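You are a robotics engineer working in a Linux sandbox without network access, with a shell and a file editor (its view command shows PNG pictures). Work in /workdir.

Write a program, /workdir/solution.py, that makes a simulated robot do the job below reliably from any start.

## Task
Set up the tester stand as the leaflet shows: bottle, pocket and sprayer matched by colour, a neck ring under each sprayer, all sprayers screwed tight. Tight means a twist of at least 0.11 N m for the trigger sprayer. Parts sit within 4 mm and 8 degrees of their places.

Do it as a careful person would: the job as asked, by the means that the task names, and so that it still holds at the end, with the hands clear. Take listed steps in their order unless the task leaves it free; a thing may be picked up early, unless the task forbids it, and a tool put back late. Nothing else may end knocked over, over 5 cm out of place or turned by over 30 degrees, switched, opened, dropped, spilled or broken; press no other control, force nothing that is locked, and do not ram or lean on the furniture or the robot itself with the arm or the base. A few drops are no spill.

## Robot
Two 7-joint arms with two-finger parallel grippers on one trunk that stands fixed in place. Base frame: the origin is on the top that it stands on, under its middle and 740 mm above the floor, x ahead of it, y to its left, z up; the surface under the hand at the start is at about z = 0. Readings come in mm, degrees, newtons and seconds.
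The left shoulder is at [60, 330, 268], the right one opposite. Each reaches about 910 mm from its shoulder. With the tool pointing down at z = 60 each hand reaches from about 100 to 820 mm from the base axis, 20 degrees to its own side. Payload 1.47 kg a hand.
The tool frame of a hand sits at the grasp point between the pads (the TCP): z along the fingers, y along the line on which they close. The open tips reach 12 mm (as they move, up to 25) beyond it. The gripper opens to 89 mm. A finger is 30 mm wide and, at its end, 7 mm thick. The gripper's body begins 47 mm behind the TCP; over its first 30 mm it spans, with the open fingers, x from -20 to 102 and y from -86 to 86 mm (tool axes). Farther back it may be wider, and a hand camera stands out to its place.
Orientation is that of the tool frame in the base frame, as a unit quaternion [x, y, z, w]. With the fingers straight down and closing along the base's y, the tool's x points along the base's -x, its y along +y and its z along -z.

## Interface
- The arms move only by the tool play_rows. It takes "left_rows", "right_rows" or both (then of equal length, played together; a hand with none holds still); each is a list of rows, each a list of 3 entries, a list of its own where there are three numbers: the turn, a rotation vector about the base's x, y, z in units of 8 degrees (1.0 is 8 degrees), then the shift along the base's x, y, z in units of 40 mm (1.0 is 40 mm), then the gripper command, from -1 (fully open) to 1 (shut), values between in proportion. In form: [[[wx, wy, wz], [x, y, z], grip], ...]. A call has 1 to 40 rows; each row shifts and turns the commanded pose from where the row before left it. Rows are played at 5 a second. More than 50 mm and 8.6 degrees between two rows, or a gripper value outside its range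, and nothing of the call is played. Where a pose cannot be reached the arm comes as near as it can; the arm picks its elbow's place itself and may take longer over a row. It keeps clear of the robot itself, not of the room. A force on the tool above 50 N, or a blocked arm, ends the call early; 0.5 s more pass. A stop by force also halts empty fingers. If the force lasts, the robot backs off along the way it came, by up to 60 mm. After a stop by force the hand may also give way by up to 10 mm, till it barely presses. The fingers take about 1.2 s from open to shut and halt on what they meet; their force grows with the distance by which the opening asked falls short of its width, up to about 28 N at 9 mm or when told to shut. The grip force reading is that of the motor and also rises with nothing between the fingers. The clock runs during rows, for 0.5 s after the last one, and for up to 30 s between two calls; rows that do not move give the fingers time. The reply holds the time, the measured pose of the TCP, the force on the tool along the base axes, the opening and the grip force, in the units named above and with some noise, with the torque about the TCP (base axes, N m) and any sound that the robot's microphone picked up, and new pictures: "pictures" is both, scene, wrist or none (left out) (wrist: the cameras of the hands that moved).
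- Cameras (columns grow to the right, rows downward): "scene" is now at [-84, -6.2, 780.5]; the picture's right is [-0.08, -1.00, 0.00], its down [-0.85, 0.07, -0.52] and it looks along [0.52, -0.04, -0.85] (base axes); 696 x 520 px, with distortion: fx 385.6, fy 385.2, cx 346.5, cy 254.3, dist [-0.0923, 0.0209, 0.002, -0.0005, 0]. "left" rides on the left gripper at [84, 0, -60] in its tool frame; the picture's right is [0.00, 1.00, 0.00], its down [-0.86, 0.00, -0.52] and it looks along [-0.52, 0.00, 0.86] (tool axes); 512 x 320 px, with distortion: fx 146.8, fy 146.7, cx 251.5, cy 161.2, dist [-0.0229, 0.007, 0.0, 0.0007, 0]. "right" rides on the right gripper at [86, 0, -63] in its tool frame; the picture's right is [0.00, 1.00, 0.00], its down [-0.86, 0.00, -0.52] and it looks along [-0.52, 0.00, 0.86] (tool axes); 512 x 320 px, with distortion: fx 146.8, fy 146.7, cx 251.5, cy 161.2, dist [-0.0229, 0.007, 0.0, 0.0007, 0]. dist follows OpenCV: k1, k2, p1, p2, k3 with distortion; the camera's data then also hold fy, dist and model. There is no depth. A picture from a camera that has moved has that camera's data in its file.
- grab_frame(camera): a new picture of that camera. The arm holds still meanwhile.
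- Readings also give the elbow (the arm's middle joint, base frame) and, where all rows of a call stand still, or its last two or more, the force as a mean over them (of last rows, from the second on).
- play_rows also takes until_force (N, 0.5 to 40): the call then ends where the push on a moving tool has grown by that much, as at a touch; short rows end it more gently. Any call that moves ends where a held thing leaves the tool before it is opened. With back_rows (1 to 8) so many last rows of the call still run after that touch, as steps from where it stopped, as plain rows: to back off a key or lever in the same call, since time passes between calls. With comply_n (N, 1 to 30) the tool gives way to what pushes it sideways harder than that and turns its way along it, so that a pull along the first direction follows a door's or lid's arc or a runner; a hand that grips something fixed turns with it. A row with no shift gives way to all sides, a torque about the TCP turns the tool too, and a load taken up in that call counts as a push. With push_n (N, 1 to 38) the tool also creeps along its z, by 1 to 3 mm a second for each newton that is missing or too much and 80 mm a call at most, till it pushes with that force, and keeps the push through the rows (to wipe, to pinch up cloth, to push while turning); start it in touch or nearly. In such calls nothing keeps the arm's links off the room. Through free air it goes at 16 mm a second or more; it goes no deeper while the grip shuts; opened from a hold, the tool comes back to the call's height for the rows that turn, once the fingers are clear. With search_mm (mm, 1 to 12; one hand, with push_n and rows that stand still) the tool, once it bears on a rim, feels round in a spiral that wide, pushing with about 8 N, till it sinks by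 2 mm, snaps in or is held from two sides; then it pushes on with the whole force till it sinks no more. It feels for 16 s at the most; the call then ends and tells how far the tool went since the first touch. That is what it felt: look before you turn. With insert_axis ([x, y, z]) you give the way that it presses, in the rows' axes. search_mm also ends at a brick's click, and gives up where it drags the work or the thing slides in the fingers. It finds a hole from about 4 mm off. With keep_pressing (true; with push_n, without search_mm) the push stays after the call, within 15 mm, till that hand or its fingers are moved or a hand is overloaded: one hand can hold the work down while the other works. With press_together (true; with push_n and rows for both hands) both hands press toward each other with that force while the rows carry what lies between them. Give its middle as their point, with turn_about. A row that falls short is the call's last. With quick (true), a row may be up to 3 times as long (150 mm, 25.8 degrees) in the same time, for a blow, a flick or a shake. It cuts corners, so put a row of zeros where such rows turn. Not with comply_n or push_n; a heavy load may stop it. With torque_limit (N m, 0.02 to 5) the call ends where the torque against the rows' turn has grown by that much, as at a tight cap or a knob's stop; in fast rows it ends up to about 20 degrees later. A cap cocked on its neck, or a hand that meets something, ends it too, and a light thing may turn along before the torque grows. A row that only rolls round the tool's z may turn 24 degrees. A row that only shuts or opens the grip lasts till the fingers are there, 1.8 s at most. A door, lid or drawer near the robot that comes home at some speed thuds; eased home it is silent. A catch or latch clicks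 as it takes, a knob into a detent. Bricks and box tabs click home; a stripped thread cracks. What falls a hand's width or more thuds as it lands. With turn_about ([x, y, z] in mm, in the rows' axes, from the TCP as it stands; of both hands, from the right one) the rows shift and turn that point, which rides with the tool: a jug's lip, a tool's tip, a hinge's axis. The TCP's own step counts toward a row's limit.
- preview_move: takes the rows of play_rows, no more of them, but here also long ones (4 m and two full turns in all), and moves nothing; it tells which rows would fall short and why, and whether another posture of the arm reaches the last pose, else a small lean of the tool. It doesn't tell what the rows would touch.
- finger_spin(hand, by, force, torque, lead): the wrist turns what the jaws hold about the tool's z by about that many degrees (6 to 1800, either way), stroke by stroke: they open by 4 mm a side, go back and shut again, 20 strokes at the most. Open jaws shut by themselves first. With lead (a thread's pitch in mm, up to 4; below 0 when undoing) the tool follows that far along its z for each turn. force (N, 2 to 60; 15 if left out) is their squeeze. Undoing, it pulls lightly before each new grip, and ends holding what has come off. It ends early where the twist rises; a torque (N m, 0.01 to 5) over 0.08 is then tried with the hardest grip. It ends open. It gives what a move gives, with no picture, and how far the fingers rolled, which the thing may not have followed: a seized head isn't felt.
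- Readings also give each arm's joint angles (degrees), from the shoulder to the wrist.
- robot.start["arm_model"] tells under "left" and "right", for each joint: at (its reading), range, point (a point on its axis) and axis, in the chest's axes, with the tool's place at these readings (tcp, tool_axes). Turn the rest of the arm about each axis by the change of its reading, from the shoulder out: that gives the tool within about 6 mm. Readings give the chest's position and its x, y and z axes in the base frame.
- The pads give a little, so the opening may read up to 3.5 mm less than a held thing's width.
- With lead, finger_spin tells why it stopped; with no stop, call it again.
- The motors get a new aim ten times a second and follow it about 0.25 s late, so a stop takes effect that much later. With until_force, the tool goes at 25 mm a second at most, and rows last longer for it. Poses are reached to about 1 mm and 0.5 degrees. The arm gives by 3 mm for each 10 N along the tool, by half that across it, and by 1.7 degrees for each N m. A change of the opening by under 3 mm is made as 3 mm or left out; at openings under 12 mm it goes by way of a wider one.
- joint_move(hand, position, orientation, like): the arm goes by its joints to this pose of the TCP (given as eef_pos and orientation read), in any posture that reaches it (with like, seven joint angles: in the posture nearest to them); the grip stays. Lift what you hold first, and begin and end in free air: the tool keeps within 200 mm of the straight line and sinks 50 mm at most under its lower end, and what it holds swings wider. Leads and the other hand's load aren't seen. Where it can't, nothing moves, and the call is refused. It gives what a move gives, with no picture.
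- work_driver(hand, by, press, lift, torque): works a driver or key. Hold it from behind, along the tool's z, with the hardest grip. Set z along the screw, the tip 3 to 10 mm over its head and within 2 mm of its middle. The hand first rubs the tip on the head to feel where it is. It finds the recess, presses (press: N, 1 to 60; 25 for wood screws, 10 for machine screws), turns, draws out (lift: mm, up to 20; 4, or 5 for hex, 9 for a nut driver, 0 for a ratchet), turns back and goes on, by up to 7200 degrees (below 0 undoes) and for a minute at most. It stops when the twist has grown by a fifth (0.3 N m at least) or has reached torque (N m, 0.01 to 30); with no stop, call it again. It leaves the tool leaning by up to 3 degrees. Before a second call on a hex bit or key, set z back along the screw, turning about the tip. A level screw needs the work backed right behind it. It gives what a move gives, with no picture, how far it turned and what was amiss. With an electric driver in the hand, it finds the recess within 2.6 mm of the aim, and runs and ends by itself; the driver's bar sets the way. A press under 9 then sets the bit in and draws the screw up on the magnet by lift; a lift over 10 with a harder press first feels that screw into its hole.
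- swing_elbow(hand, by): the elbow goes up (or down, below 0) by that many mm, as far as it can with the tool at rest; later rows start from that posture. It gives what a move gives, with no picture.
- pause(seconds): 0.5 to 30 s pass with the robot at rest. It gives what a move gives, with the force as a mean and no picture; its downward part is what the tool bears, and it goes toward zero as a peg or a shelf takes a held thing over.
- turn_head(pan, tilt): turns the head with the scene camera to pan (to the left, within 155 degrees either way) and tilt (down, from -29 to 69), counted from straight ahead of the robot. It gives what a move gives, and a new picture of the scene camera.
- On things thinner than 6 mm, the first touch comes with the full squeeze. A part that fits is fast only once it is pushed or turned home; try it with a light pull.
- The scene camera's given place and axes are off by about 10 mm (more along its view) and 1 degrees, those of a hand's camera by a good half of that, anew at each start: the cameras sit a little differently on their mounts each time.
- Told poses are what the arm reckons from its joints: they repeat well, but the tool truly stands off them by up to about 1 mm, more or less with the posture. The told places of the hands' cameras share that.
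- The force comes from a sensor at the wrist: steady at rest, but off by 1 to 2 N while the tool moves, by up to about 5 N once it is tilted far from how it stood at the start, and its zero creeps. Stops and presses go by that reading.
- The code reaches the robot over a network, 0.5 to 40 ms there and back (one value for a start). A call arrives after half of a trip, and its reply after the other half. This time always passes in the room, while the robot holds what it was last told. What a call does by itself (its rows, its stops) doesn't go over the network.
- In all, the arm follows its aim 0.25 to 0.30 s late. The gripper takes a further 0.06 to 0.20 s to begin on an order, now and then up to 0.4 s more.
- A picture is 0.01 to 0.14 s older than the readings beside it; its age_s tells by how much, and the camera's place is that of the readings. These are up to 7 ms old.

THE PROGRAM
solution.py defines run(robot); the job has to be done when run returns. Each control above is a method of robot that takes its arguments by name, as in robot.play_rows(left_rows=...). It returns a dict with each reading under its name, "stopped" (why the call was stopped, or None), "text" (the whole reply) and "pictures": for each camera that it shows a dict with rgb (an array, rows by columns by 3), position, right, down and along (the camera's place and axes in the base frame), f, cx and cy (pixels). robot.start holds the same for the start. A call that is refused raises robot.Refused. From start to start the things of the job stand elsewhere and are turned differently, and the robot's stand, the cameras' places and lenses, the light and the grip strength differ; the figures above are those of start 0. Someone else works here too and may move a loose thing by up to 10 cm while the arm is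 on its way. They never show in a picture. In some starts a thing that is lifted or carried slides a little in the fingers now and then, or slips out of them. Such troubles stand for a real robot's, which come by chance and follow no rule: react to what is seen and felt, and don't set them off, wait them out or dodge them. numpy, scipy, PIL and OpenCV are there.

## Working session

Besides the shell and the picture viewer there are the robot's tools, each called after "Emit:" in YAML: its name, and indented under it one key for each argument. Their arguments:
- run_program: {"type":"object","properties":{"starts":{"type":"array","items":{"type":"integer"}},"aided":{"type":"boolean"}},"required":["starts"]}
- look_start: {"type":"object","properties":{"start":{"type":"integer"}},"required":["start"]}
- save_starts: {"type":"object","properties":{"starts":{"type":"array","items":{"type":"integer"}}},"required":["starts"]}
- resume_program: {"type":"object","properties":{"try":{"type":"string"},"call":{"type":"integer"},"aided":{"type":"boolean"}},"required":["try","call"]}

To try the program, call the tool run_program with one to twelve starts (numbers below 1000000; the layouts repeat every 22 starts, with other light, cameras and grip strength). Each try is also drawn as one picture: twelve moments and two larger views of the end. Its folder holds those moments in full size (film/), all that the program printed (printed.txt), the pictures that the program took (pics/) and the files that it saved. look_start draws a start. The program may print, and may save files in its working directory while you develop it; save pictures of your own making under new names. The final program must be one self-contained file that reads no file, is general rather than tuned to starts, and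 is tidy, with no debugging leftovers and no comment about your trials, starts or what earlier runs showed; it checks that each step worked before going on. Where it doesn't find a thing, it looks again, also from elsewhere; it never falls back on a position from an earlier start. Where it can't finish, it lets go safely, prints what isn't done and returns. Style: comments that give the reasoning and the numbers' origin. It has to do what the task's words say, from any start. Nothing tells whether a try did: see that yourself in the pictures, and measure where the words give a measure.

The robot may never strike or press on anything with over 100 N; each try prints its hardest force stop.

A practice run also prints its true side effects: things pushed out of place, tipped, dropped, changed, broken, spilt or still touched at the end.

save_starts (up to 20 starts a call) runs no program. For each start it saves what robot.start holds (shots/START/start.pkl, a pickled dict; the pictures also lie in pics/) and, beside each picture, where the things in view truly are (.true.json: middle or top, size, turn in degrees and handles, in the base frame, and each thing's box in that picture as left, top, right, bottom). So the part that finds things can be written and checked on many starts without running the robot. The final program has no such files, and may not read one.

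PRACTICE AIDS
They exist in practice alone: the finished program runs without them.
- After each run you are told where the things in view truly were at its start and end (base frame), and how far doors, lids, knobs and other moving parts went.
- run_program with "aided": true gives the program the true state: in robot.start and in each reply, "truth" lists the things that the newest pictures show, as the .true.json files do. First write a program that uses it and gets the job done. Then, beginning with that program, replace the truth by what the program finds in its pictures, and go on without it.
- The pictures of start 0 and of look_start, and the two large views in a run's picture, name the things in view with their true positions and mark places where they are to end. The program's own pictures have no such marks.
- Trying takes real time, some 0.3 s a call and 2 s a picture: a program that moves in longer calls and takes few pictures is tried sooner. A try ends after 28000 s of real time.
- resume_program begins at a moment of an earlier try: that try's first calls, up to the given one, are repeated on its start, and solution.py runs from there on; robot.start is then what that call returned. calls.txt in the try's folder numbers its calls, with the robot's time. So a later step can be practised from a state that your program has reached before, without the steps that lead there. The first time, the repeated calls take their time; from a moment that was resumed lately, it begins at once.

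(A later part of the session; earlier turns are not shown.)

```bash
cd /workdir/dev; ls; wc -l s*.py; cat build.py; cat s5_motion.py
```

```text
b1.py
b2.py
build.py
cal012.pkl
dv.py
ed.py
l1.py
lg.sh
mc.py
mc2.py
mc3.py
offl.py
old
reg.py
regs.py
s0_debug.py
s1_geom.py
s2_shapes.py
s3_view.py
s4_arm.py
s5_motion.py
s6_search.py
s7_bench.py
s8_hands.py
s9_job.py
show.py
sm.sh
sv.py
t10.py
t11.py
t12.py
t3.py
t4.py
t5.py
t6.py
t7.py
t8.py
t9.py
v1.py
v2.py
v3.py
w1.py
w2.py
w3.py
w4.py
w5.py
w6.py
w7.py
w8.py
w9.py
x1.py
    45 s0_debug.py
   257 s1_geom.py
    64 s2_shapes.py
   238 s3_view.py
   154 s4_arm.py
   262 s5_motion.py
   116 s6_search.py
   370 s7_bench.py
   442 s8_hands.py
   346 s9_job.py
    18 show.py
    12 sv.py
  2324 total
# usage: build.py [final | resume RUN N] -> ../solution.py   (N: log number, i.e. snap N-1)
import sys,re,os,glob,pickle,base64,numpy as np
os.chdir(os.path.dirname(os.path.abspath(__file__)))
a=sys.argv[1:]; final=a[:1]==['final']; out=[]
for m in sorted(f for f in os.listdir('.') if re.match(r's\d\w?_.*\.py',f)):
    L=[l for l in open(m).read().split('\n') if not (l.endswith('#DEV') and (final or re.match(r'from s\d',l)))]
    t='\n'.join(L).strip('\n')
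    if t: out.append(t)
text='\n\n\n'.join(out)+'\n'
if a[:1]==['resume']:
    run,n=a[1],int(a[2]); d=pickle.load(open(glob.glob(f'../runs/{run}/snap{n-1:03d}*')[0],'rb')); s=d['state']; s['n']=n
    if 'start' not in s:
        st=pickle.load(open(f"../shots/{int(run.split('start')[1])%22}/start.pkl",'rb')); s['start']={k:st[k] for k in('arm_model','chest position')}
        s['asked']={h:d['last'][h+'_grip_width']-12*(h in s['grips']) for h in('left','right')}; s['rest']=np.eye(4); s['grasp']=(np.eye(4),d['last']['right_grip_width'],0,True)
    def plain(x): return x.tolist() if isinstance(x,(np.ndarray,np.generic)) else {k:plain(v) for k,v in x.items()} if isinstance(x,dict) else [plain(v) for v in x] if isinstance(x,(list,tuple)) else x
    text+=f"\nDEBUG.saved = {base64.b64encode(pickle.dumps(plain(s)))!r}\n"
    text+=''.join(x+'\n' for x in a[3:])
    calls=[l.split() for l in open(f'../runs/{run}/calls.txt')]
    print('resume at call',[c[0] for c in calls if c[-1]=='grab_frame' and abs(float(c[1])-d['last']['time'])<0.11])
open('../solution.py','w').write(text); print(text.count('\n'),'lines')
from s3_view import *  #DEV
from s4_arm import *  #DEV

# ---------------------------------------------------------------- planning and making moves

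WALL = 740.0        # nothing of the robot goes farther ahead: the wall stands behind the table
OVERHEAD = 185.0    # on longer ways all stays above a standing bottle, wherever one may have been put
SWING_STEP = np.array([3, 3, 3, 3, 6, 6, 12])     # degrees of each joint that move the hand some 25 mm
# Detours: the shoulder leans back and the elbow folds, which draws the hand in; the wrist keeps its tilt.
BENDS = [np.array([0, -back, 0, fold, 0, back - fold, 0]) for back, fold in ((8, 0), (15, 10), (25, 28), (38, 45))]
# A planned move: a shift upward by rows, postures for joint_move, the last pose and the joints there.
Way = collections.namedtuple('Way', 'rise swings goal joints')


def leg(start, goal, stride=34.0):
    """One tool pose a row, straight from start (left out) to goal, easing in and out."""
    way, swing = (goal - start)[:3, 3], rotvec(inverse(start) @ goal)
    # A row may turn 8.6 degrees and go 50 mm.
    count = math.ceil(max(np.linalg.norm(way) / stride, np.linalg.norm(swing) / 7.5)) + 2
    speed = np.minimum(np.minimum(np.arange(count) + 1, count - np.arange(count)), 3)
    return [shift(*way * part) @ start @ turn(swing, part) for part in np.cumsum(speed) / speed.sum()]


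def raised(pose, height):
    return shift(z=height) @ pose


class Space:
    """The room that one arm has among things that stand still. A load's pose is in the tool frame."""

    def __init__(self, arm, things):
        self.arm, self.tree = arm, cKDTree(np.vstack([thing.points() for thing in things]))

    def gap(self, points, radii=0.0, enough=30.0):
        return np.min(self.tree.query(points, distance_upper_bound=enough + np.max(radii))[0] - radii)

    def fits(self, pose, opening, margin, load=None, table=True):
        """Whether the hand and its load keep margin from all things, and stay off the table and the wall."""
        points = moved(pose, carried_points(opening, load, 4.0 if margin < 8 else 10.0))
        inside = points[:, 2].min() > 1 and points[:, 0].max() < WALL
        return (inside or not table) and self.gap(points, enough=margin) >= margin

    def crowding(self, points, poses, margin):
        """A measure of how many of points come within margin of things, and how far, as they go through poses."""
        points = np.vstack([moved(pose, points) for pose in poses])
        return np.sum(np.maximum(margin - self.tree.query(points, distance_upper_bound=margin)[0], 0) ** 2)

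    def admits(self, postures, opening, margin, load=None):
        """Whether the whole arm is clear of all things and of itself in these postures."""
        arm, column, lower = self.arm, slice(len(COLUMN)), slice(-len(LOWER_ARM), None)
        for posture in postures[::-1]:
            balls, radii, pose = arm.balls(posture), arm.radii, arm.tool(posture)
            hand = moved(pose, carried_points(opening, load, 10.0))
            near = np.vstack([np.c_[hand, np.full(len(hand), 3.0)], np.c_[balls[lower], radii[lower]]])
            to_column = cdist(near[:, :3], balls[column]) - near[:, 3:] - radii[column]
            if (to_column.min() < 0 or np.min(balls[lower, 2] - radii[lower]) < 10
                    or np.max(balls[:, 0] + radii) > WALL + 40
                    or self.gap(balls[column.stop:], radii[column.stop:]) < 10
                    or not self.fits(pose, opening, margin, load)):
                return False
        return True

    def follow(self, joints, poses, opening, margin, load=None):
        """The joints after rows through poses, or None where the arm falls short or comes too near."""
        postures = self.arm.track(joints, poses)
        return postures[-1] if postures and self.admits(postures[1:], opening, margin, load) else None

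    def route(self, joints, goal, opening, load=None, like=None):
        """A way to goal: straight if it is near, else rows up, a swing of the joints and rows down. Or None.

        It ends with the elbow straight up, or with elbow and wrist as in like.
        """
        arm, start = self.arm, self.arm.tool(joints)
        same_posture = like is None or np.abs(like - joints).max() < 45
        if apart(start, goal) < 130 and angle_between(start, goal) < 40 and same_posture:
            after = self.follow(joints, leg(start, goal), opening, 3, load)
            if after is not None:
                return Way(np.eye(4), [], goal, after)
        if arm.posture(goal, like) is None or not self.fits(goal, opening, 3, load):
            return None

        def above(pose, height):
            """Poses at that height: straight over pose, back along the fingers, and aslant to four sides."""
            lift, along = height - pose[2, 3], pose[:3, 2] * (1, 1, 0) / min(pose[2, 2], -0.7)
            slants = (0 * X, along, 0.4 * X, -0.4 * X, 0.4 * Y, -0.4 * Y)
            return [arm.drawn_in(shift(*lift * (Z + slant)) @ pose) for slant in slants] if lift > 0 else [pose]

        @functools.cache
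        def way_up(height):
            for first in above(start, height):
                if self.fits(first, opening, 15, load):
                    high = self.follow(joints, leg(start, first), opening, 1, load)
                    if high is not None:
                        return first @ inverse(start), high
            return None

        @functools.cache
        def way_down(height):
            for last in above(goal, height):
                over = arm.posture(last, like) if self.fits(last, opening, 15, load) else None
                after = None if over is None else self.follow(over, leg(last, goal), opening, 3, load)
                if after is not None:
                    return over, after
            return None

        # Both ends are raised alike if they can be; each has to be so high that all of it is overhead.
        least = [OVERHEAD - (carried_points(opening, load, 10.0) @ pose[2, :3]).min() for pose in (start, goal)]
        ends = []
        for height in max(least) + np.array([0, 30, 60, 90, 125, 170]):
            down = way_down(height) or way_down(least[1])
            up = down and (way_up(height) or way_up(least[0]))
            if up and not (ends and up is ends[-1][0] and down is ends[-1][1]):
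                ends.append((up, down))
                if swings := self.swing([up[1], down[0]], opening, load):
                    return Way(up[0], swings, goal, down[1])
        for bend, ((rise, high), (over, after)) in itertools.product(BENDS, ends[::2]):
            if swings := self.swing([high, high + bend, over + bend, over], opening, load):
                return Way(rise, swings, goal, after)
        return None

    def swing(self, corners, opening, load):
        """Postures for joint_move that lead through corners, or None."""
        swings = []
        for one, two in itertools.pairwise(corners):
            between = np.linspace(one, two, 2 + int(np.abs((two - one) / SWING_STEP).max()))
            if self.arm.slack(two) < 0 or not self.admits(between, opening, 15, load):
                return None
            swings += self.pieces(one, two)
        return swings

    def pieces(self, one, two):
        """Halves a swing till joint_move has no cause to leave the way that was checked.

        That control evens out the tool's tilt between the ends, which can dip a long load by a hand's width.
        """
        ups = np.array([self.arm.tool(posture)[2, :3] for posture in np.linspace(one, two, 5)])
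        uneven = np.linalg.norm(ups - unit(np.linspace(ups[0], ups[-1], 5)), axis=1).max()
        if uneven < math.radians(4) and np.abs(two - one)[:6].max() < 80:
            return [two]
        return self.pieces(one, (one + two) / 2) + self.pieces((one + two) / 2, two)


def carried_points(opening, load, pitch):
    """Points on the hand and its load, in the tool frame."""
    hand = hand_shape(round(opening)).cloud(pitch)[0]
    return hand if load is None else np.vstack([hand, load.points(pitch)])


class Robot:
    """The robot's controls, in poses and millimetres."""

    def __init__(self, controls):
        self.controls, self.reading = controls, controls.start
        self.arms = {hand: Arm(hand, controls.start) for hand in HANDS}
        self.cameras = {name: Camera() for name in ('scene', *HANDS)}
        self.asked = {hand: self.opening(hand) for hand in HANDS}

    def call(self, control, **arguments):
        try:
            reply = getattr(self.controls, control)(**arguments)
        except self.controls.Refused as refusal:
            raise Balked(f'{control} was refused: {refusal}') from None
        if 'left_eef_pos' in reply:
            self.reading = reply
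        DEBUG.truth = reply.get('truth', DEBUG.truth); DEBUG.seen += DEBUG.truth if DEBUG.survey_only else []  #DEV
        return reply

    def pose(self, hand):
        turned = Rotation.from_quat(self.reading[f'{hand}_orientation']).as_rotvec(degrees=True)
        return shift(*self.reading[f'{hand}_eef_pos']) @ turn(turned)

    def joints(self, hand):
        return np.array(self.reading[f'{hand}_joint angles'])

    def opening(self, hand):
        return self.reading[f'{hand}_grip_width']

    def holds(self, hand):
        """Whether something keeps the fingers from the opening asked."""
        return self.opening(hand) > self.asked[hand] + 1.5

    def force(self, hand):
        return np.array(self.reading[f'{hand}_ft_force'])

    def torque(self, hand):
        return np.array(self.reading[f'{hand}_torque'])

    def wrench(self, hand):
        """Force and torque on the tool at rest. The torque is told as one noisy reading, so four are averaged."""
        readings = [self.call('pause', seconds=0.5) for _ in range(4)]
        return np.mean([[reading[f'{hand}_mean force'], reading[f'{hand}_torque']] for reading in readings], 0)

    def parts(self, *hands):
        return [MAST] + [part for hand in hands
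                         for part in self.arms[hand].parts(self.joints(hand), self.pose(hand), self.opening(hand))]

    def view(self, camera):
        picture = self.call('grab_frame', camera=camera)['pictures'][camera]
        DEBUG.snap(camera, picture, self.reading, self); DEBUG.last = camera, picture  #DEV
        return View(picture, self.cameras[camera], self.parts(*HANDS))

    def play(self, hand, poses, rest=2, **options):
        """Goes through poses, one a row, and rests. Tells why it was stopped, if it was."""
        grip = float(np.clip(1 - 2 * self.asked[hand] / WIDE, -1, 1))
        poses = [self.pose(hand), *poses]
        rows = [[(rotvec(b @ inverse(a)) / 8).tolist(), ((b - a)[:3, 3] / 40).tolist(), grip]
                for a, b in itertools.pairwise(poses + poses[-1:] * rest)]
        for first in range(0, len(rows), 40):
            stopped = self.call('play_rows', **{f'{hand}_rows': rows[first:first + 40]}, **options)['stopped']
            if stopped:
                return stopped
        return None

    def confirm(self, hand, goal, stopped, within):
        """Checks that a move through free air was not stopped and has ended at goal."""
        if stopped:
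            raise Trouble(f'the {hand} hand was {stopped}')
        if apart(self.pose(hand), goal) > within:
            DEBUG.log('  short', hand, goal[:3, 3], self.pose(hand)[:3, 3], self.joints(hand), self.reading['text'].split('\n')[0][:150])  #DEV
            raise Balked(f'the {hand} hand fell short')

    def go(self, hand, goal, exact=False):
        """Goes straight through free air. With exact, what the arm lags behind is made good."""
        stopped = self.play(hand, leg(self.pose(hand), goal))
        if not stopped and exact and 0.3 < apart(self.pose(hand), goal) < 8:
            stopped = self.play(hand, [goal])
        self.confirm(hand, goal, stopped, 8)

    def touch(self, hand, goal, force):
        """Goes straight and slowly toward goal, till the push has grown by force; tells whether it stopped."""
        return bool(self.play(hand, leg(self.pose(hand), goal, 5), rest=1, until_force=force))

    def swing(self, hand, posture):
        """Goes by the joints, which is quick and leaves the arm in a known posture."""
        arm, start = self.arms[hand], self.joints(hand)
        pose, change = arm.tool(posture), np.abs(posture - start)
        try:
            stopped = self.call('joint_move', hand=hand, position=pose[:3, 3].tolist(), like=posture.tolist(),
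                                orientation=Rotation.from_matrix(pose[:3, :3]).as_quat().tolist())['stopped']
        except Balked:      # it wants more room from the other arm than rows do, so they take the same way
            DEBUG.log('  balked, by rows', hand, pose[:3, 3])  #DEV
            count = 2 + int(max(change.sum() / 8, change[:4].sum() / 2.5))      # within a row's limits
            stopped = self.play(hand, [arm.tool(joints) for joints in np.linspace(start, posture, count)[1:]])
        self.confirm(hand, pose, stopped, 15)

    def travel(self, hand, way):
        if way.rise[2, 3] > 1:
            self.go(hand, way.rise @ self.pose(hand))
        for posture in way.swings:
            self.swing(hand, posture)
        if apart(self.pose(hand), way.goal) > 3 or not way.swings:
            self.go(hand, way.goal)

    def open_to(self, hand, opening):
        self.asked[hand] = opening
        self.play(hand, [], rest=3)


def viewpoint(target, distance, azimuth, pitch):
    """The tool pose whose camera looks at target along azimuth, pitch degrees below the level."""
    tool = turn(Z, azimuth) @ turn(Y, pitch - math.degrees(math.asin(SIGHT[2]))) @ DOWN
    return at(target - tool[:3, :3] @ (LENS + distance * SIGHT), tool)
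```

```bash
cd /workdir/dev; cat s7_bench.py
```

```text
from s6_search import *  #DEV

# ---------------------------------------------------------------- what the robot knows of the table

# The turns after which each kind looks and fits as before.
HALF_TURNS = [turn(Z, yaw) for yaw in (0, 180)]
ALIKE = {'bottle': HALF_TURNS, 'sign': HALF_TURNS, 'ring': [turn(Z, yaw) for yaw in range(0, 360, 15)],
         'post': [turn(Z, yaw) @ turn(X, flip) for yaw in range(0, 360, 90) for flip in (0, 180)],
         'sprayer': [np.eye(4)]}
# How each kind can lie, the handiest way first: which direction of its own is up, and after how much
# yaw it looks the same again.
USUAL_RESTS = {'stand': [(Z, 360)], 'leaflet': [(Z, 360)], 'rack': [(Z, 180)], 'bottle': [(Z, 180)],
               'ring': [(Z, 1)], 'sprayer': [((0, 1, -0.04), 360), ((0, -1, -0.04), 360)],
               'post': [(X, 180)], 'sign': [(Z, 180)]}
ODD_RESTS = {'bottle': [(X, 360), (Y, 360)], 'ring': [((1, 0, -0.17), 360), (-Z, 1)], 'post': [(Z, 90)],
             'sign': [((0, 0.475, 1), 360), ((1, 0, -0.16), 360)]}
# What has fallen onto something else may lie any way up: 160 directions, spread by the golden angle.
ANY_REST = [(moved(turn(Z, 137.5 * k), (math.sqrt(1 - z * z), 0, z)), 360)
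            for k, z in enumerate(np.linspace(-0.995, 0.995, 160))]
# A thing that is there has over half of its outline on edges; a wrong guess has up to about 0.4, and a
# little more on another thing of the same colour.
SURE, THERE, GONE = 0.58, 0.43, 0.29
# The pads fix a held thing along their closing line; it can slide across them and swing between them.
IN_HAND, SIDE_ON, ACROSS_HAND = (1, 0.3, 1, 0.3, 1, 0.5), (4, 0.3, 3, 0.3, 3, 0.5), (2, 0.7, 2, 3, 3, 2)
SLIDES = [np.zeros(6)] + [np.eye(6)[axis] * amount for axis, amounts in (
    (2, (3, 6, 9, 13)), (4, (4, -4, 9, -9, 15, -15, 24, -24)), (0, (4, -4, 8, -8))) for amount in amounts]
# High views for the left hand, mirrored for the right: the spot from the stand's middle, azimuth and pitch.
SURVEY = (((0, 330), -90, 80), ((-40, 200), 180, 80), ((-20, 330), 90, 75), ((0, 0), 90, 70), ((0, 0), -90, 70))
ALL_OVER = [np.array([330.0, y, 0]) for y in (0, -300, 300, -560, 600)]     # views of these spots cover the table
GUARD = 20      # the robot's own guard keeps its arms about this much farther apart than their balls need


def other(hand):
    return HANDS[1 - HANDS.index(hand)]


def rests_of(thing):
    return USUAL_RESTS[thing.kind] + ODD_RESTS.get(thing.kind, [])


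def play_of(thing):
    """What stands square on the table can only shift and turn on it; what lies may also rock a little."""
    square = abs(wrap(lean(thing.pose), 90 if thing.kind == 'post' else 360)) < 0.1
    return STANDING if square else LYING


def rivals(thing, pose):
    """The poses that may have been mistaken for pose: a lying post is as grey and as wide as its own shadow."""
    across = np.cross(pose[:3, 2], Z)
    return [shift(*across * way) @ pose for way in (8, -8, 16, -16) if thing.kind == 'post']


def in_sight(thing, views):
    """The largest share of the thing that lies in one of the pictures and is not behind the robot."""
    return max(view.unblocked(thing.points()).mean() for view in views)


def around(point, reach):
    """The part of the table within reach of point."""
    middle = np.clip(point[:2], *np.transpose(TABLE))
    return tuple((max(low, value - reach), min(high, value + reach)) for value, (low, high) in zip(middle, TABLE))


class Bench:
    """The things as last seen, the looking that finds them and the moves that keep clear of them."""

    def __init__(self, robot):
        self.robot = robot
        self.stand, self.rack = Thing('stand', stand_shape()), Thing('rack', rack_shape())
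        self.leaflet = Thing('leaflet', leaflet_shape())
        self.bottles = {colour: Thing('bottle', bottle_shape(colour), colour=colour) for colour in COLOURS}
        self.sprayers = {colour: Thing('sprayer', sprayer_shape(colour), colour=colour) for colour in COLOURS}
        self.rings = [Thing('ring', ring_shape()) for _ in COLOURS]
        self.post, self.sign = Thing('post', post_shape()), Thing('sign', sign_shape())
        # In the order of the search: what is found is masked, so the large and the coloured come first.
        self.things = [self.stand, self.leaflet, *reversed(self.bottles.values()), self.rack, *self.rings,
                       self.post, *reversed(self.sprayers.values()), self.sign]
        self.fixed = {self.stand, self.rack, self.leaflet}      # with what has been put in its place
        self.grips = {}         # for each hand that holds something: the thing and its pose in the tool frame
        self.last_seen = {}     # the pose of each thing when it went missing
        self.given_up = set()   # the things that were sought in vain
        self.bound_for = {}     # the pose to which each thing was being carried
        self.random = np.random.default_rng(0)
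        DEBUG.bench = self  #DEV

    def known(self, *without):
        """The things that have a pose, the held ones brought up to date."""
        for hand, (thing, grip) in self.grips.items():
            thing.pose = self.robot.pose(hand) @ grip
        return [thing for thing in self.things if thing.pose is not None and thing not in without]

    def forget(self, thing):
        self.last_seen[thing], thing.pose = thing.pose, None
        self.fixed.discard(thing)
        self.given_up.discard(thing)

    def hands_for(self, point):
        """Both hands, the nearer one first."""
        return sorted(HANDS, key=lambda hand: np.linalg.norm(self.robot.arms[hand].foot - point))

    def rack_holes(self):
        """The poses in which a sprayer can hang in the rack."""
        return [] if self.rack.pose is None else [self.rack.pose @ shift(0, y, RACK_TOP) @ half
                                                  for y in RACK_HOLES for half in HALF_TURNS]

    # ------------------------------------------------------------ moving

    def load(self, hand):
        return self.grips[hand][0].put(self.grips[hand][1]) if hand in self.grips else None

    def parked_parts(self, hand):
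        arm = self.robot.arms[hand]
        return [MAST, *arm.parts(arm.parked, arm.tool(arm.parked), WIDE, GUARD)]

    def space(self, hand, *without, arm_parts=None):
        """The room for a hand. The other arm counts as parked unless it holds something."""
        if arm_parts is None:
            arm_parts = self.robot.parts(other(hand)) if other(hand) in self.grips else self.parked_parts(other(hand))
        return Space(self.robot.arms[hand], self.known(*without, *self.grips.get(hand, ())[:1]) + arm_parts)

    def route(self, hand, goal, space, like=None):
        return space.route(self.robot.joints(hand), goal, self.robot.opening(hand), self.load(hand), like)

    def back_off(self, hand):
        """Moves the hand some 70 mm, by touch, in the direction in which it has most room."""
        robot, space = self.robot, self.space(hand, arm_parts=self.robot.parts(other(hand)))
        start, opening, load, options = robot.pose(hand), robot.opening(hand), self.load(hand), []
        # Some of the directions are drawn by lot, so that a way that was refused is not planned again.
        for direction in [Z, -start[:3, 2], *unit(self.random.normal(size=(12, 3)) + Z)]:
            poses = leg(start, shift(*70 * direction) @ start, 12)
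            postures = space.arm.track(robot.joints(hand), poses)
            if postures and direction[2] > -0.1:
                # Grazing something on the way weighs most, then a tight spot at its end.
                points = carried_points(opening, load, 4.0)
                cost = 100 * space.crowding(points, poses, 5) + space.crowding(points, poses[-1:], 40)
                cost += 1e3 * (not space.admits(postures[-1:], opening, 3, load)) + self.random.random()
                options.append((cost, poses[-1]))
        if options:
            DEBUG.log('  back off', hand, (min(options, key=lambda option: option[0])[1] - start)[:3, 3], min(option[0] for option in options))  #DEV
            robot.touch(hand, min(options, key=lambda option: option[0])[1], 8)

    def move(self, hand, goal, space, like=None):
        """Goes to goal. Where there is no way, or the robot balks, it backs off and plans anew."""
        for _ in range(4):
            with contextlib.suppress(Balked):
                if way := self.route(hand, goal, space, like):
                    self.robot.travel(hand, way)
                    return
            DEBUG.log('  balked' if way else '  no way', hand, goal[:3, 3])  #DEV
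            self.back_off(hand)
        raise Trouble(f'the {hand} hand has no free way to where it is needed')

    def park(self, hand):
        aside = self.robot.arms[hand].tool(self.robot.arms[hand].parked)
        if apart(self.robot.pose(hand), aside) > 20:
            self.move(hand, aside, self.space(hand, arm_parts=self.robot.parts(other(hand))))

    def travel(self, hand, goal, like=None):
        """The robot does not keep its two hands apart, so an idle one is parked first."""
        if other(hand) not in self.grips:
            self.park(other(hand))
        self.move(hand, goal, self.space(hand), like)

    def view_from(self, hand, spot, distance, azimuth, pitch, floor=OVERHEAD):
        """A list of one picture from about there, with all of the hand above floor; empty if it cannot get there."""
        space, inward = self.space(hand), unit((self.robot.arms[hand].foot - spot) * (1, 1, 0))
        for nearer, swung in ((0, 0), (0, 25), (0, -25), (70, 0), (-70, 0), (140, 0), (140, 30), (140, -30)):
            pose = viewpoint(spot + nearer * inward, distance, azimuth + swung, pitch)
            pose = raised(pose, max(floor - moved(pose, carried_points(WIDE, None, 10.0))[:, 2].min(), 0))
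            if space.fits(pose, WIDE, 3) and self.route(hand, pose, space):
                with contextlib.suppress(Trouble):
                    self.travel(hand, pose)
                    if self.robot.asked[hand] < WIDE:       # the fingers get out of the picture
                        self.robot.open_to(hand, WIDE)
                    return [self.robot.view(hand)]
        return []

    # ------------------------------------------------------------ finding

    def settle(self, thing, pose, views, reaches=(5, 4, 3, 2, 1.5)):
        """The thing fitted from pose on to the six views that show most of it, and how well it matches."""
        guess, others = thing.put(pose), self.known(thing)
        views = sorted(views, key=lambda view: -len(view.outline(guess, others)[0]))[:6]
        fit(views, [guess], others, play_of(guess), reaches)
        # Two things cannot be in one place, and a corner that peeps from behind the robot proves nothing.
        shared = np.mean(Space(None, others + [MAST]).tree.query(guess.points(), distance_upper_bound=2)[0] < 2)
        possible = shared < 0.15 or pose is self.bound_for.get(thing)
        return guess.pose, match(views, guess, others)[0] * possible * (in_sight(guess, views) > 0.4)

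    def choose(self, thing, guesses, views, *reaches):
        """Gives the thing the best of these poses, if the views bear it out."""
        results = [self.settle(thing, guess, views, *reaches) for guess in guesses]
        best = max(results, key=lambda result: result[1])[0]
        # A bottle is round enough for the fit to stick at a wrong yaw.
        turned = [best @ turn(Z, yaw) for yaw in (45, 90, 135) if thing.kind == 'bottle']
        results += [self.settle(thing, guess, views, *reaches) for guess in rivals(thing, best) + turned]
        pose, quality = max(results, key=lambda result: result[1])
        DEBUG.log('find', thing.name, thing.put(pose).middle(), f'lean {lean(pose):.0f}', np.array([q for _, q in results]), DEBUG.off(self.robot, thing.put(pose)))  #DEV
        # Some of the rack may be under the white sprayer, which is not yet known.
        thing.pose = pose if quality > (GONE if thing is self.rack else THERE) else None

    def find_full_rack(self, views, area):
        """Sprayers that hang in the rack hide much of it. But the coloured ones are plain, and tell where it is."""
        coloured = [self.sprayers[colour] for colour in COLOURS[1:]]
        for sprayer in coloured:
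            if sprayer.pose is None:
                guesses = scan(views, sprayer, [(Z, 360)], self.known(), area, 4, RACK_TOP - TUBE)
                self.choose(sprayer, [raised(guess, RACK_TOP - guess[2, 3]) for guess in guesses], views)
        if hanging := [sprayer.pose for sprayer in coloured if sprayer.pose is not None and lean(sprayer.pose) < 1]:
            self.choose(self.rack, [pose @ shift(0, -y, -RACK_TOP) for pose in hanging for y in RACK_HOLES], views)

    def find(self, views, area=TABLE, fallen=False):
        """Searches the views for the things that are missing."""
        for thing in self.things:
            if thing is self.rack and thing.pose is None:
                self.find_full_rack(views, area)
            if thing is self.sprayers[COLOURS[-1]] and self.rack.pose is not None:
                for sprayer in reversed(self.sprayers.values()):
                    if sprayer.pose is None:
                        self.choose(sprayer, self.rack_holes(), views)
            if thing.pose is None:
                # The scan tells the leaflet's yaw poorly, so more of its guesses are tried.
                guesses = scan(views, thing, rests_of(thing) if fallen else USUAL_RESTS[thing.kind], self.known(), area,
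                               24 if thing is self.leaflet else 10 if fallen else 5)
                guesses += [poses[thing] for poses in (self.last_seen, self.bound_for) if thing in poses]
                self.choose(thing, guesses, views)

    def find_all(self, views):
        """A poor match may be another thing or lie behind one, so it is sought again once the rest is known."""
        self.find(views)
        for thing in self.known(*self.fixed):
            if self.settle(thing, thing.pose, views)[1] < SURE:
                self.forget(thing)
        self.find(views)

    def calibrate(self, views, reaches):
        """The stand has sharp edges and a known size, so views of it from several sides tell the cameras' errors."""
        cameras = list({view.camera: None for view in views})
        fit(views, [self.stand], self.known(self.stand), STANDING, reaches, cameras=cameras)

    def find_stand(self, first_guess):
        """Looks from both hands at first_guess and, if need be, all over the table; gives the pictures."""
        for spot in [first_guess, *ALL_OVER[:3]]:
            views = [view for hand, side in zip(HANDS, (1, -1)) for (x, y), azimuth, pitch in SURVEY
                     for view in self.view_from(hand, spot + (x, y * side, 0), 430, azimuth * side, pitch, 320)]
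            for guess in scan(views, self.stand, USUAL_RESTS['stand'], [], TABLE, 3) if views else ():
                self.stand.pose = guess
                self.calibrate(views, (10, 8, 6, 4, 3, 2, 1.5))
                if match(views, self.stand, [])[0] > THERE:
                    return views
                self.stand.pose = None
                for view in views:
                    view.camera.error = np.eye(4)
        raise Trouble('the stand was not found')

    def survey(self):
        """Looks the table over from above, corrects the cameras and finds the things."""
        robot = self.robot
        for hand in HANDS:      # over the leaflet, 265 mm tall, which has not been found yet
            robot.asked[hand] = WIDE
            robot.go(hand, raised(robot.pose(hand), max(380 - robot.pose(hand)[2, 3], 0)))
        for hand in HANDS:
            self.park(hand)
        scene = robot.view('scene')
        rough = scan([scene], self.stand, USUAL_RESTS['stand'], [], TABLE, 1)[0]
        views = self.find_stand(rough[:3, 3])
        if offset(self.stand, rough, self.stand.pose) < 60:
            # The head camera saw the stand at rough; it is turned and shifted so as to see it where it is.
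            scene.camera.error = inverse(scene.told) @ self.stand.pose @ inverse(rough) @ scene.told
            fit([scene], [self.stand], [], FIXED, (8, 6, 4, 3, 2, 1.5), cameras=[scene.camera])
        self.find_all(views + [scene])
        # Only near views tell a camera's shift from its tilt.
        for hand in reversed(HANDS):
            for azimuth, pitch in ((180, 60), (0, 75)):
                views += self.view_from(hand, self.stand.pose[:3, 3], 230, azimuth, pitch,
                                        90 if len(self.known()) == len(self.things) else OVERHEAD)
        self.calibrate(views, (4, 3, 2, 1.5))
        fit([scene], [self.stand], [], FIXED, cameras=[scene.camera])
        for thing in self.known(self.stand):
            thing.pose = self.settle(thing, thing.pose, views + [scene])[0]
        DEBUG.log('stand', self.stand.pose[:3, 3], heading(self.stand.pose), *[np.r_[c.error[:3, 3], rotvec(c.error) * 10] for c in robot.cameras.values()])  #DEV
        self.seek_all()

    def seek(self, thing):
        """Looks for a thing from three sides if it is missing: where it last was, at the rack, then all over."""
        spots = [thing.put(self.last_seen[thing]).middle()] if thing in self.last_seen else []
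        spots += [self.rack.middle()] if self.rack.pose is not None and thing.kind == 'sprayer' else []
        for spot in spots + ALL_OVER:
            if thing.pose is not None:
                return
            DEBUG.tag = 'seek'  #DEV
            spot = np.r_[np.clip(spot[0], 150, 560), spot[1], 20]
            hand = self.hands_for(spot)[0]
            floor = 320 if self.leaflet.pose is None else OVERHEAD
            swung = self.random.uniform(-45, 45) * (thing in self.given_up)     # a second search is from other sides
            views = [view for azimuth in (70, 180, -70)
                     for view in self.view_from(hand, spot, 320, azimuth + swung, 60, floor)]
            if views:
                self.refresh(views)     # its fall may have moved others
                self.find(views, around(spot, 350), fallen=True)
            if views and thing.pose is None and thing in self.last_seen:
                guesses = scan(views, thing, ANY_REST, self.known(), around(spot, 170), 30, 200)
                self.choose(thing, guesses, views, (10, 8, 6, 5, 4, 3, 2, 1.5))
        if thing.pose is None:
            self.given_up.add(thing)
            raise Trouble(f'the {thing.name} was not found')

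    def seek_all(self):
        """Looks once for each thing that is missing, as what is not known might be knocked over."""
        for thing in self.things:
            if thing not in self.given_up:
                with contextlib.suppress(Trouble):
                    self.seek(thing)

    def refresh(self, views, target=None):
        """Checks the loose things in new pictures and corrects target; tells whether all were where they had been."""
        lost = []
        for thing in self.known(*self.fixed, *(held for held, _ in self.grips.values())):
            others = self.known(thing)
            if thing is target or (in_sight(thing, views) > 0.8 and match(views, thing, others)[1] > 80):
                # From one side, a bottle's outline says little about its yaw.
                play = (5, 5, 0.7, 1.5, 1.5, 0.4 if thing.kind == 'bottle' else 5)
                guesses = [thing.put(pose) for pose in [thing.pose, *rivals(thing, thing.pose)]]
                for guess in guesses:
                    fit(views, [guess], others, np.minimum(play_of(thing), play), (5, 4, 3, 2, 1.5))
                seen = max(guesses, key=lambda guess: match(views, guess, others)[0])
                quality = match(views, seen, others)[0]
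                DEBUG.log('  see', thing.name, seen.middle() - thing.middle(), quality, DEBUG.off(self.robot, seen)) if thing is target or quality < 0.4 else 0  #DEV
                if quality < (THERE if thing is target else GONE):
                    lost.append(thing)
                elif thing is target:
                    thing.pose = seen.pose
        for thing in lost:
            self.forget(thing)
        return not lost

    def inspect(self, hand, from_side):
        """Measures the held thing with its hand's camera and, if asked, from the side. Gives the pictures.

        A swing between the pads hardly shows in the hand's own camera, which lies in the plane of the swing,
        so the other hand then looks along the line on which the pads close.
        """
        (thing, grip), tool, watcher, views = self.grips[hand], self.robot.pose(hand), other(hand), []
        if from_side:
            spot = thing.put(tool @ grip).middle()
            x, y, _ = tool[:3, 1] * np.sign(tool[:3, 1] @ (spot - self.robot.arms[watcher].foot))
            # The finished sprayers' heads are 240 mm up.
            views = self.view_from(watcher, spot, 230, math.degrees(math.atan2(y, x)), 25, 265)
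            self.park(watcher)
        views.append(self.robot.view(hand))
        self.measure(hand, views, SIDE_ON if len(views) == 2 else IN_HAND)
        return views

    def measure(self, hand, views, play):
        """Finds how the held thing sits in the fingers, where it may have slid or swung."""
        thing, grip = self.grips[hand]
        tool, others, results = self.robot.pose(hand), self.known(thing), []
        for slide in SLIDES:
            seen = thing.put(tool @ twist(slide) @ grip)
            fit(views, [seen], others, play, (3, 2, 1.5, 1.5), frame=tool @ shift(z=10))
            # Its weight draws it out along the fingers; any other slide has to be much plainer to be believed.
            doubt = 0.02 if slide[2] else 0.14 * any(slide)
            results.append((match(views, seen, others)[0] - doubt, seen.pose))
            if results[-1][0] > SURE:
                break
        quality, pose = max(results, key=lambda result: result[0])
        DEBUG.log('  held', thing.name, (inverse(tool) @ pose)[:3, 3] - grip[:3, 3], rotvec(inverse(tool) @ pose @ inverse(grip)), quality, len(results), DEBUG.off(self.robot, thing), DEBUG.off(self.robot, thing.put(pose)))  #DEV
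        if quality < GONE or not self.robot.holds(hand):
            raise Trouble(f'the {thing.name} is not to be seen in the {hand} hand')
        self.grips[hand], thing.pose = (thing, inverse(tool) @ pose), pose
```

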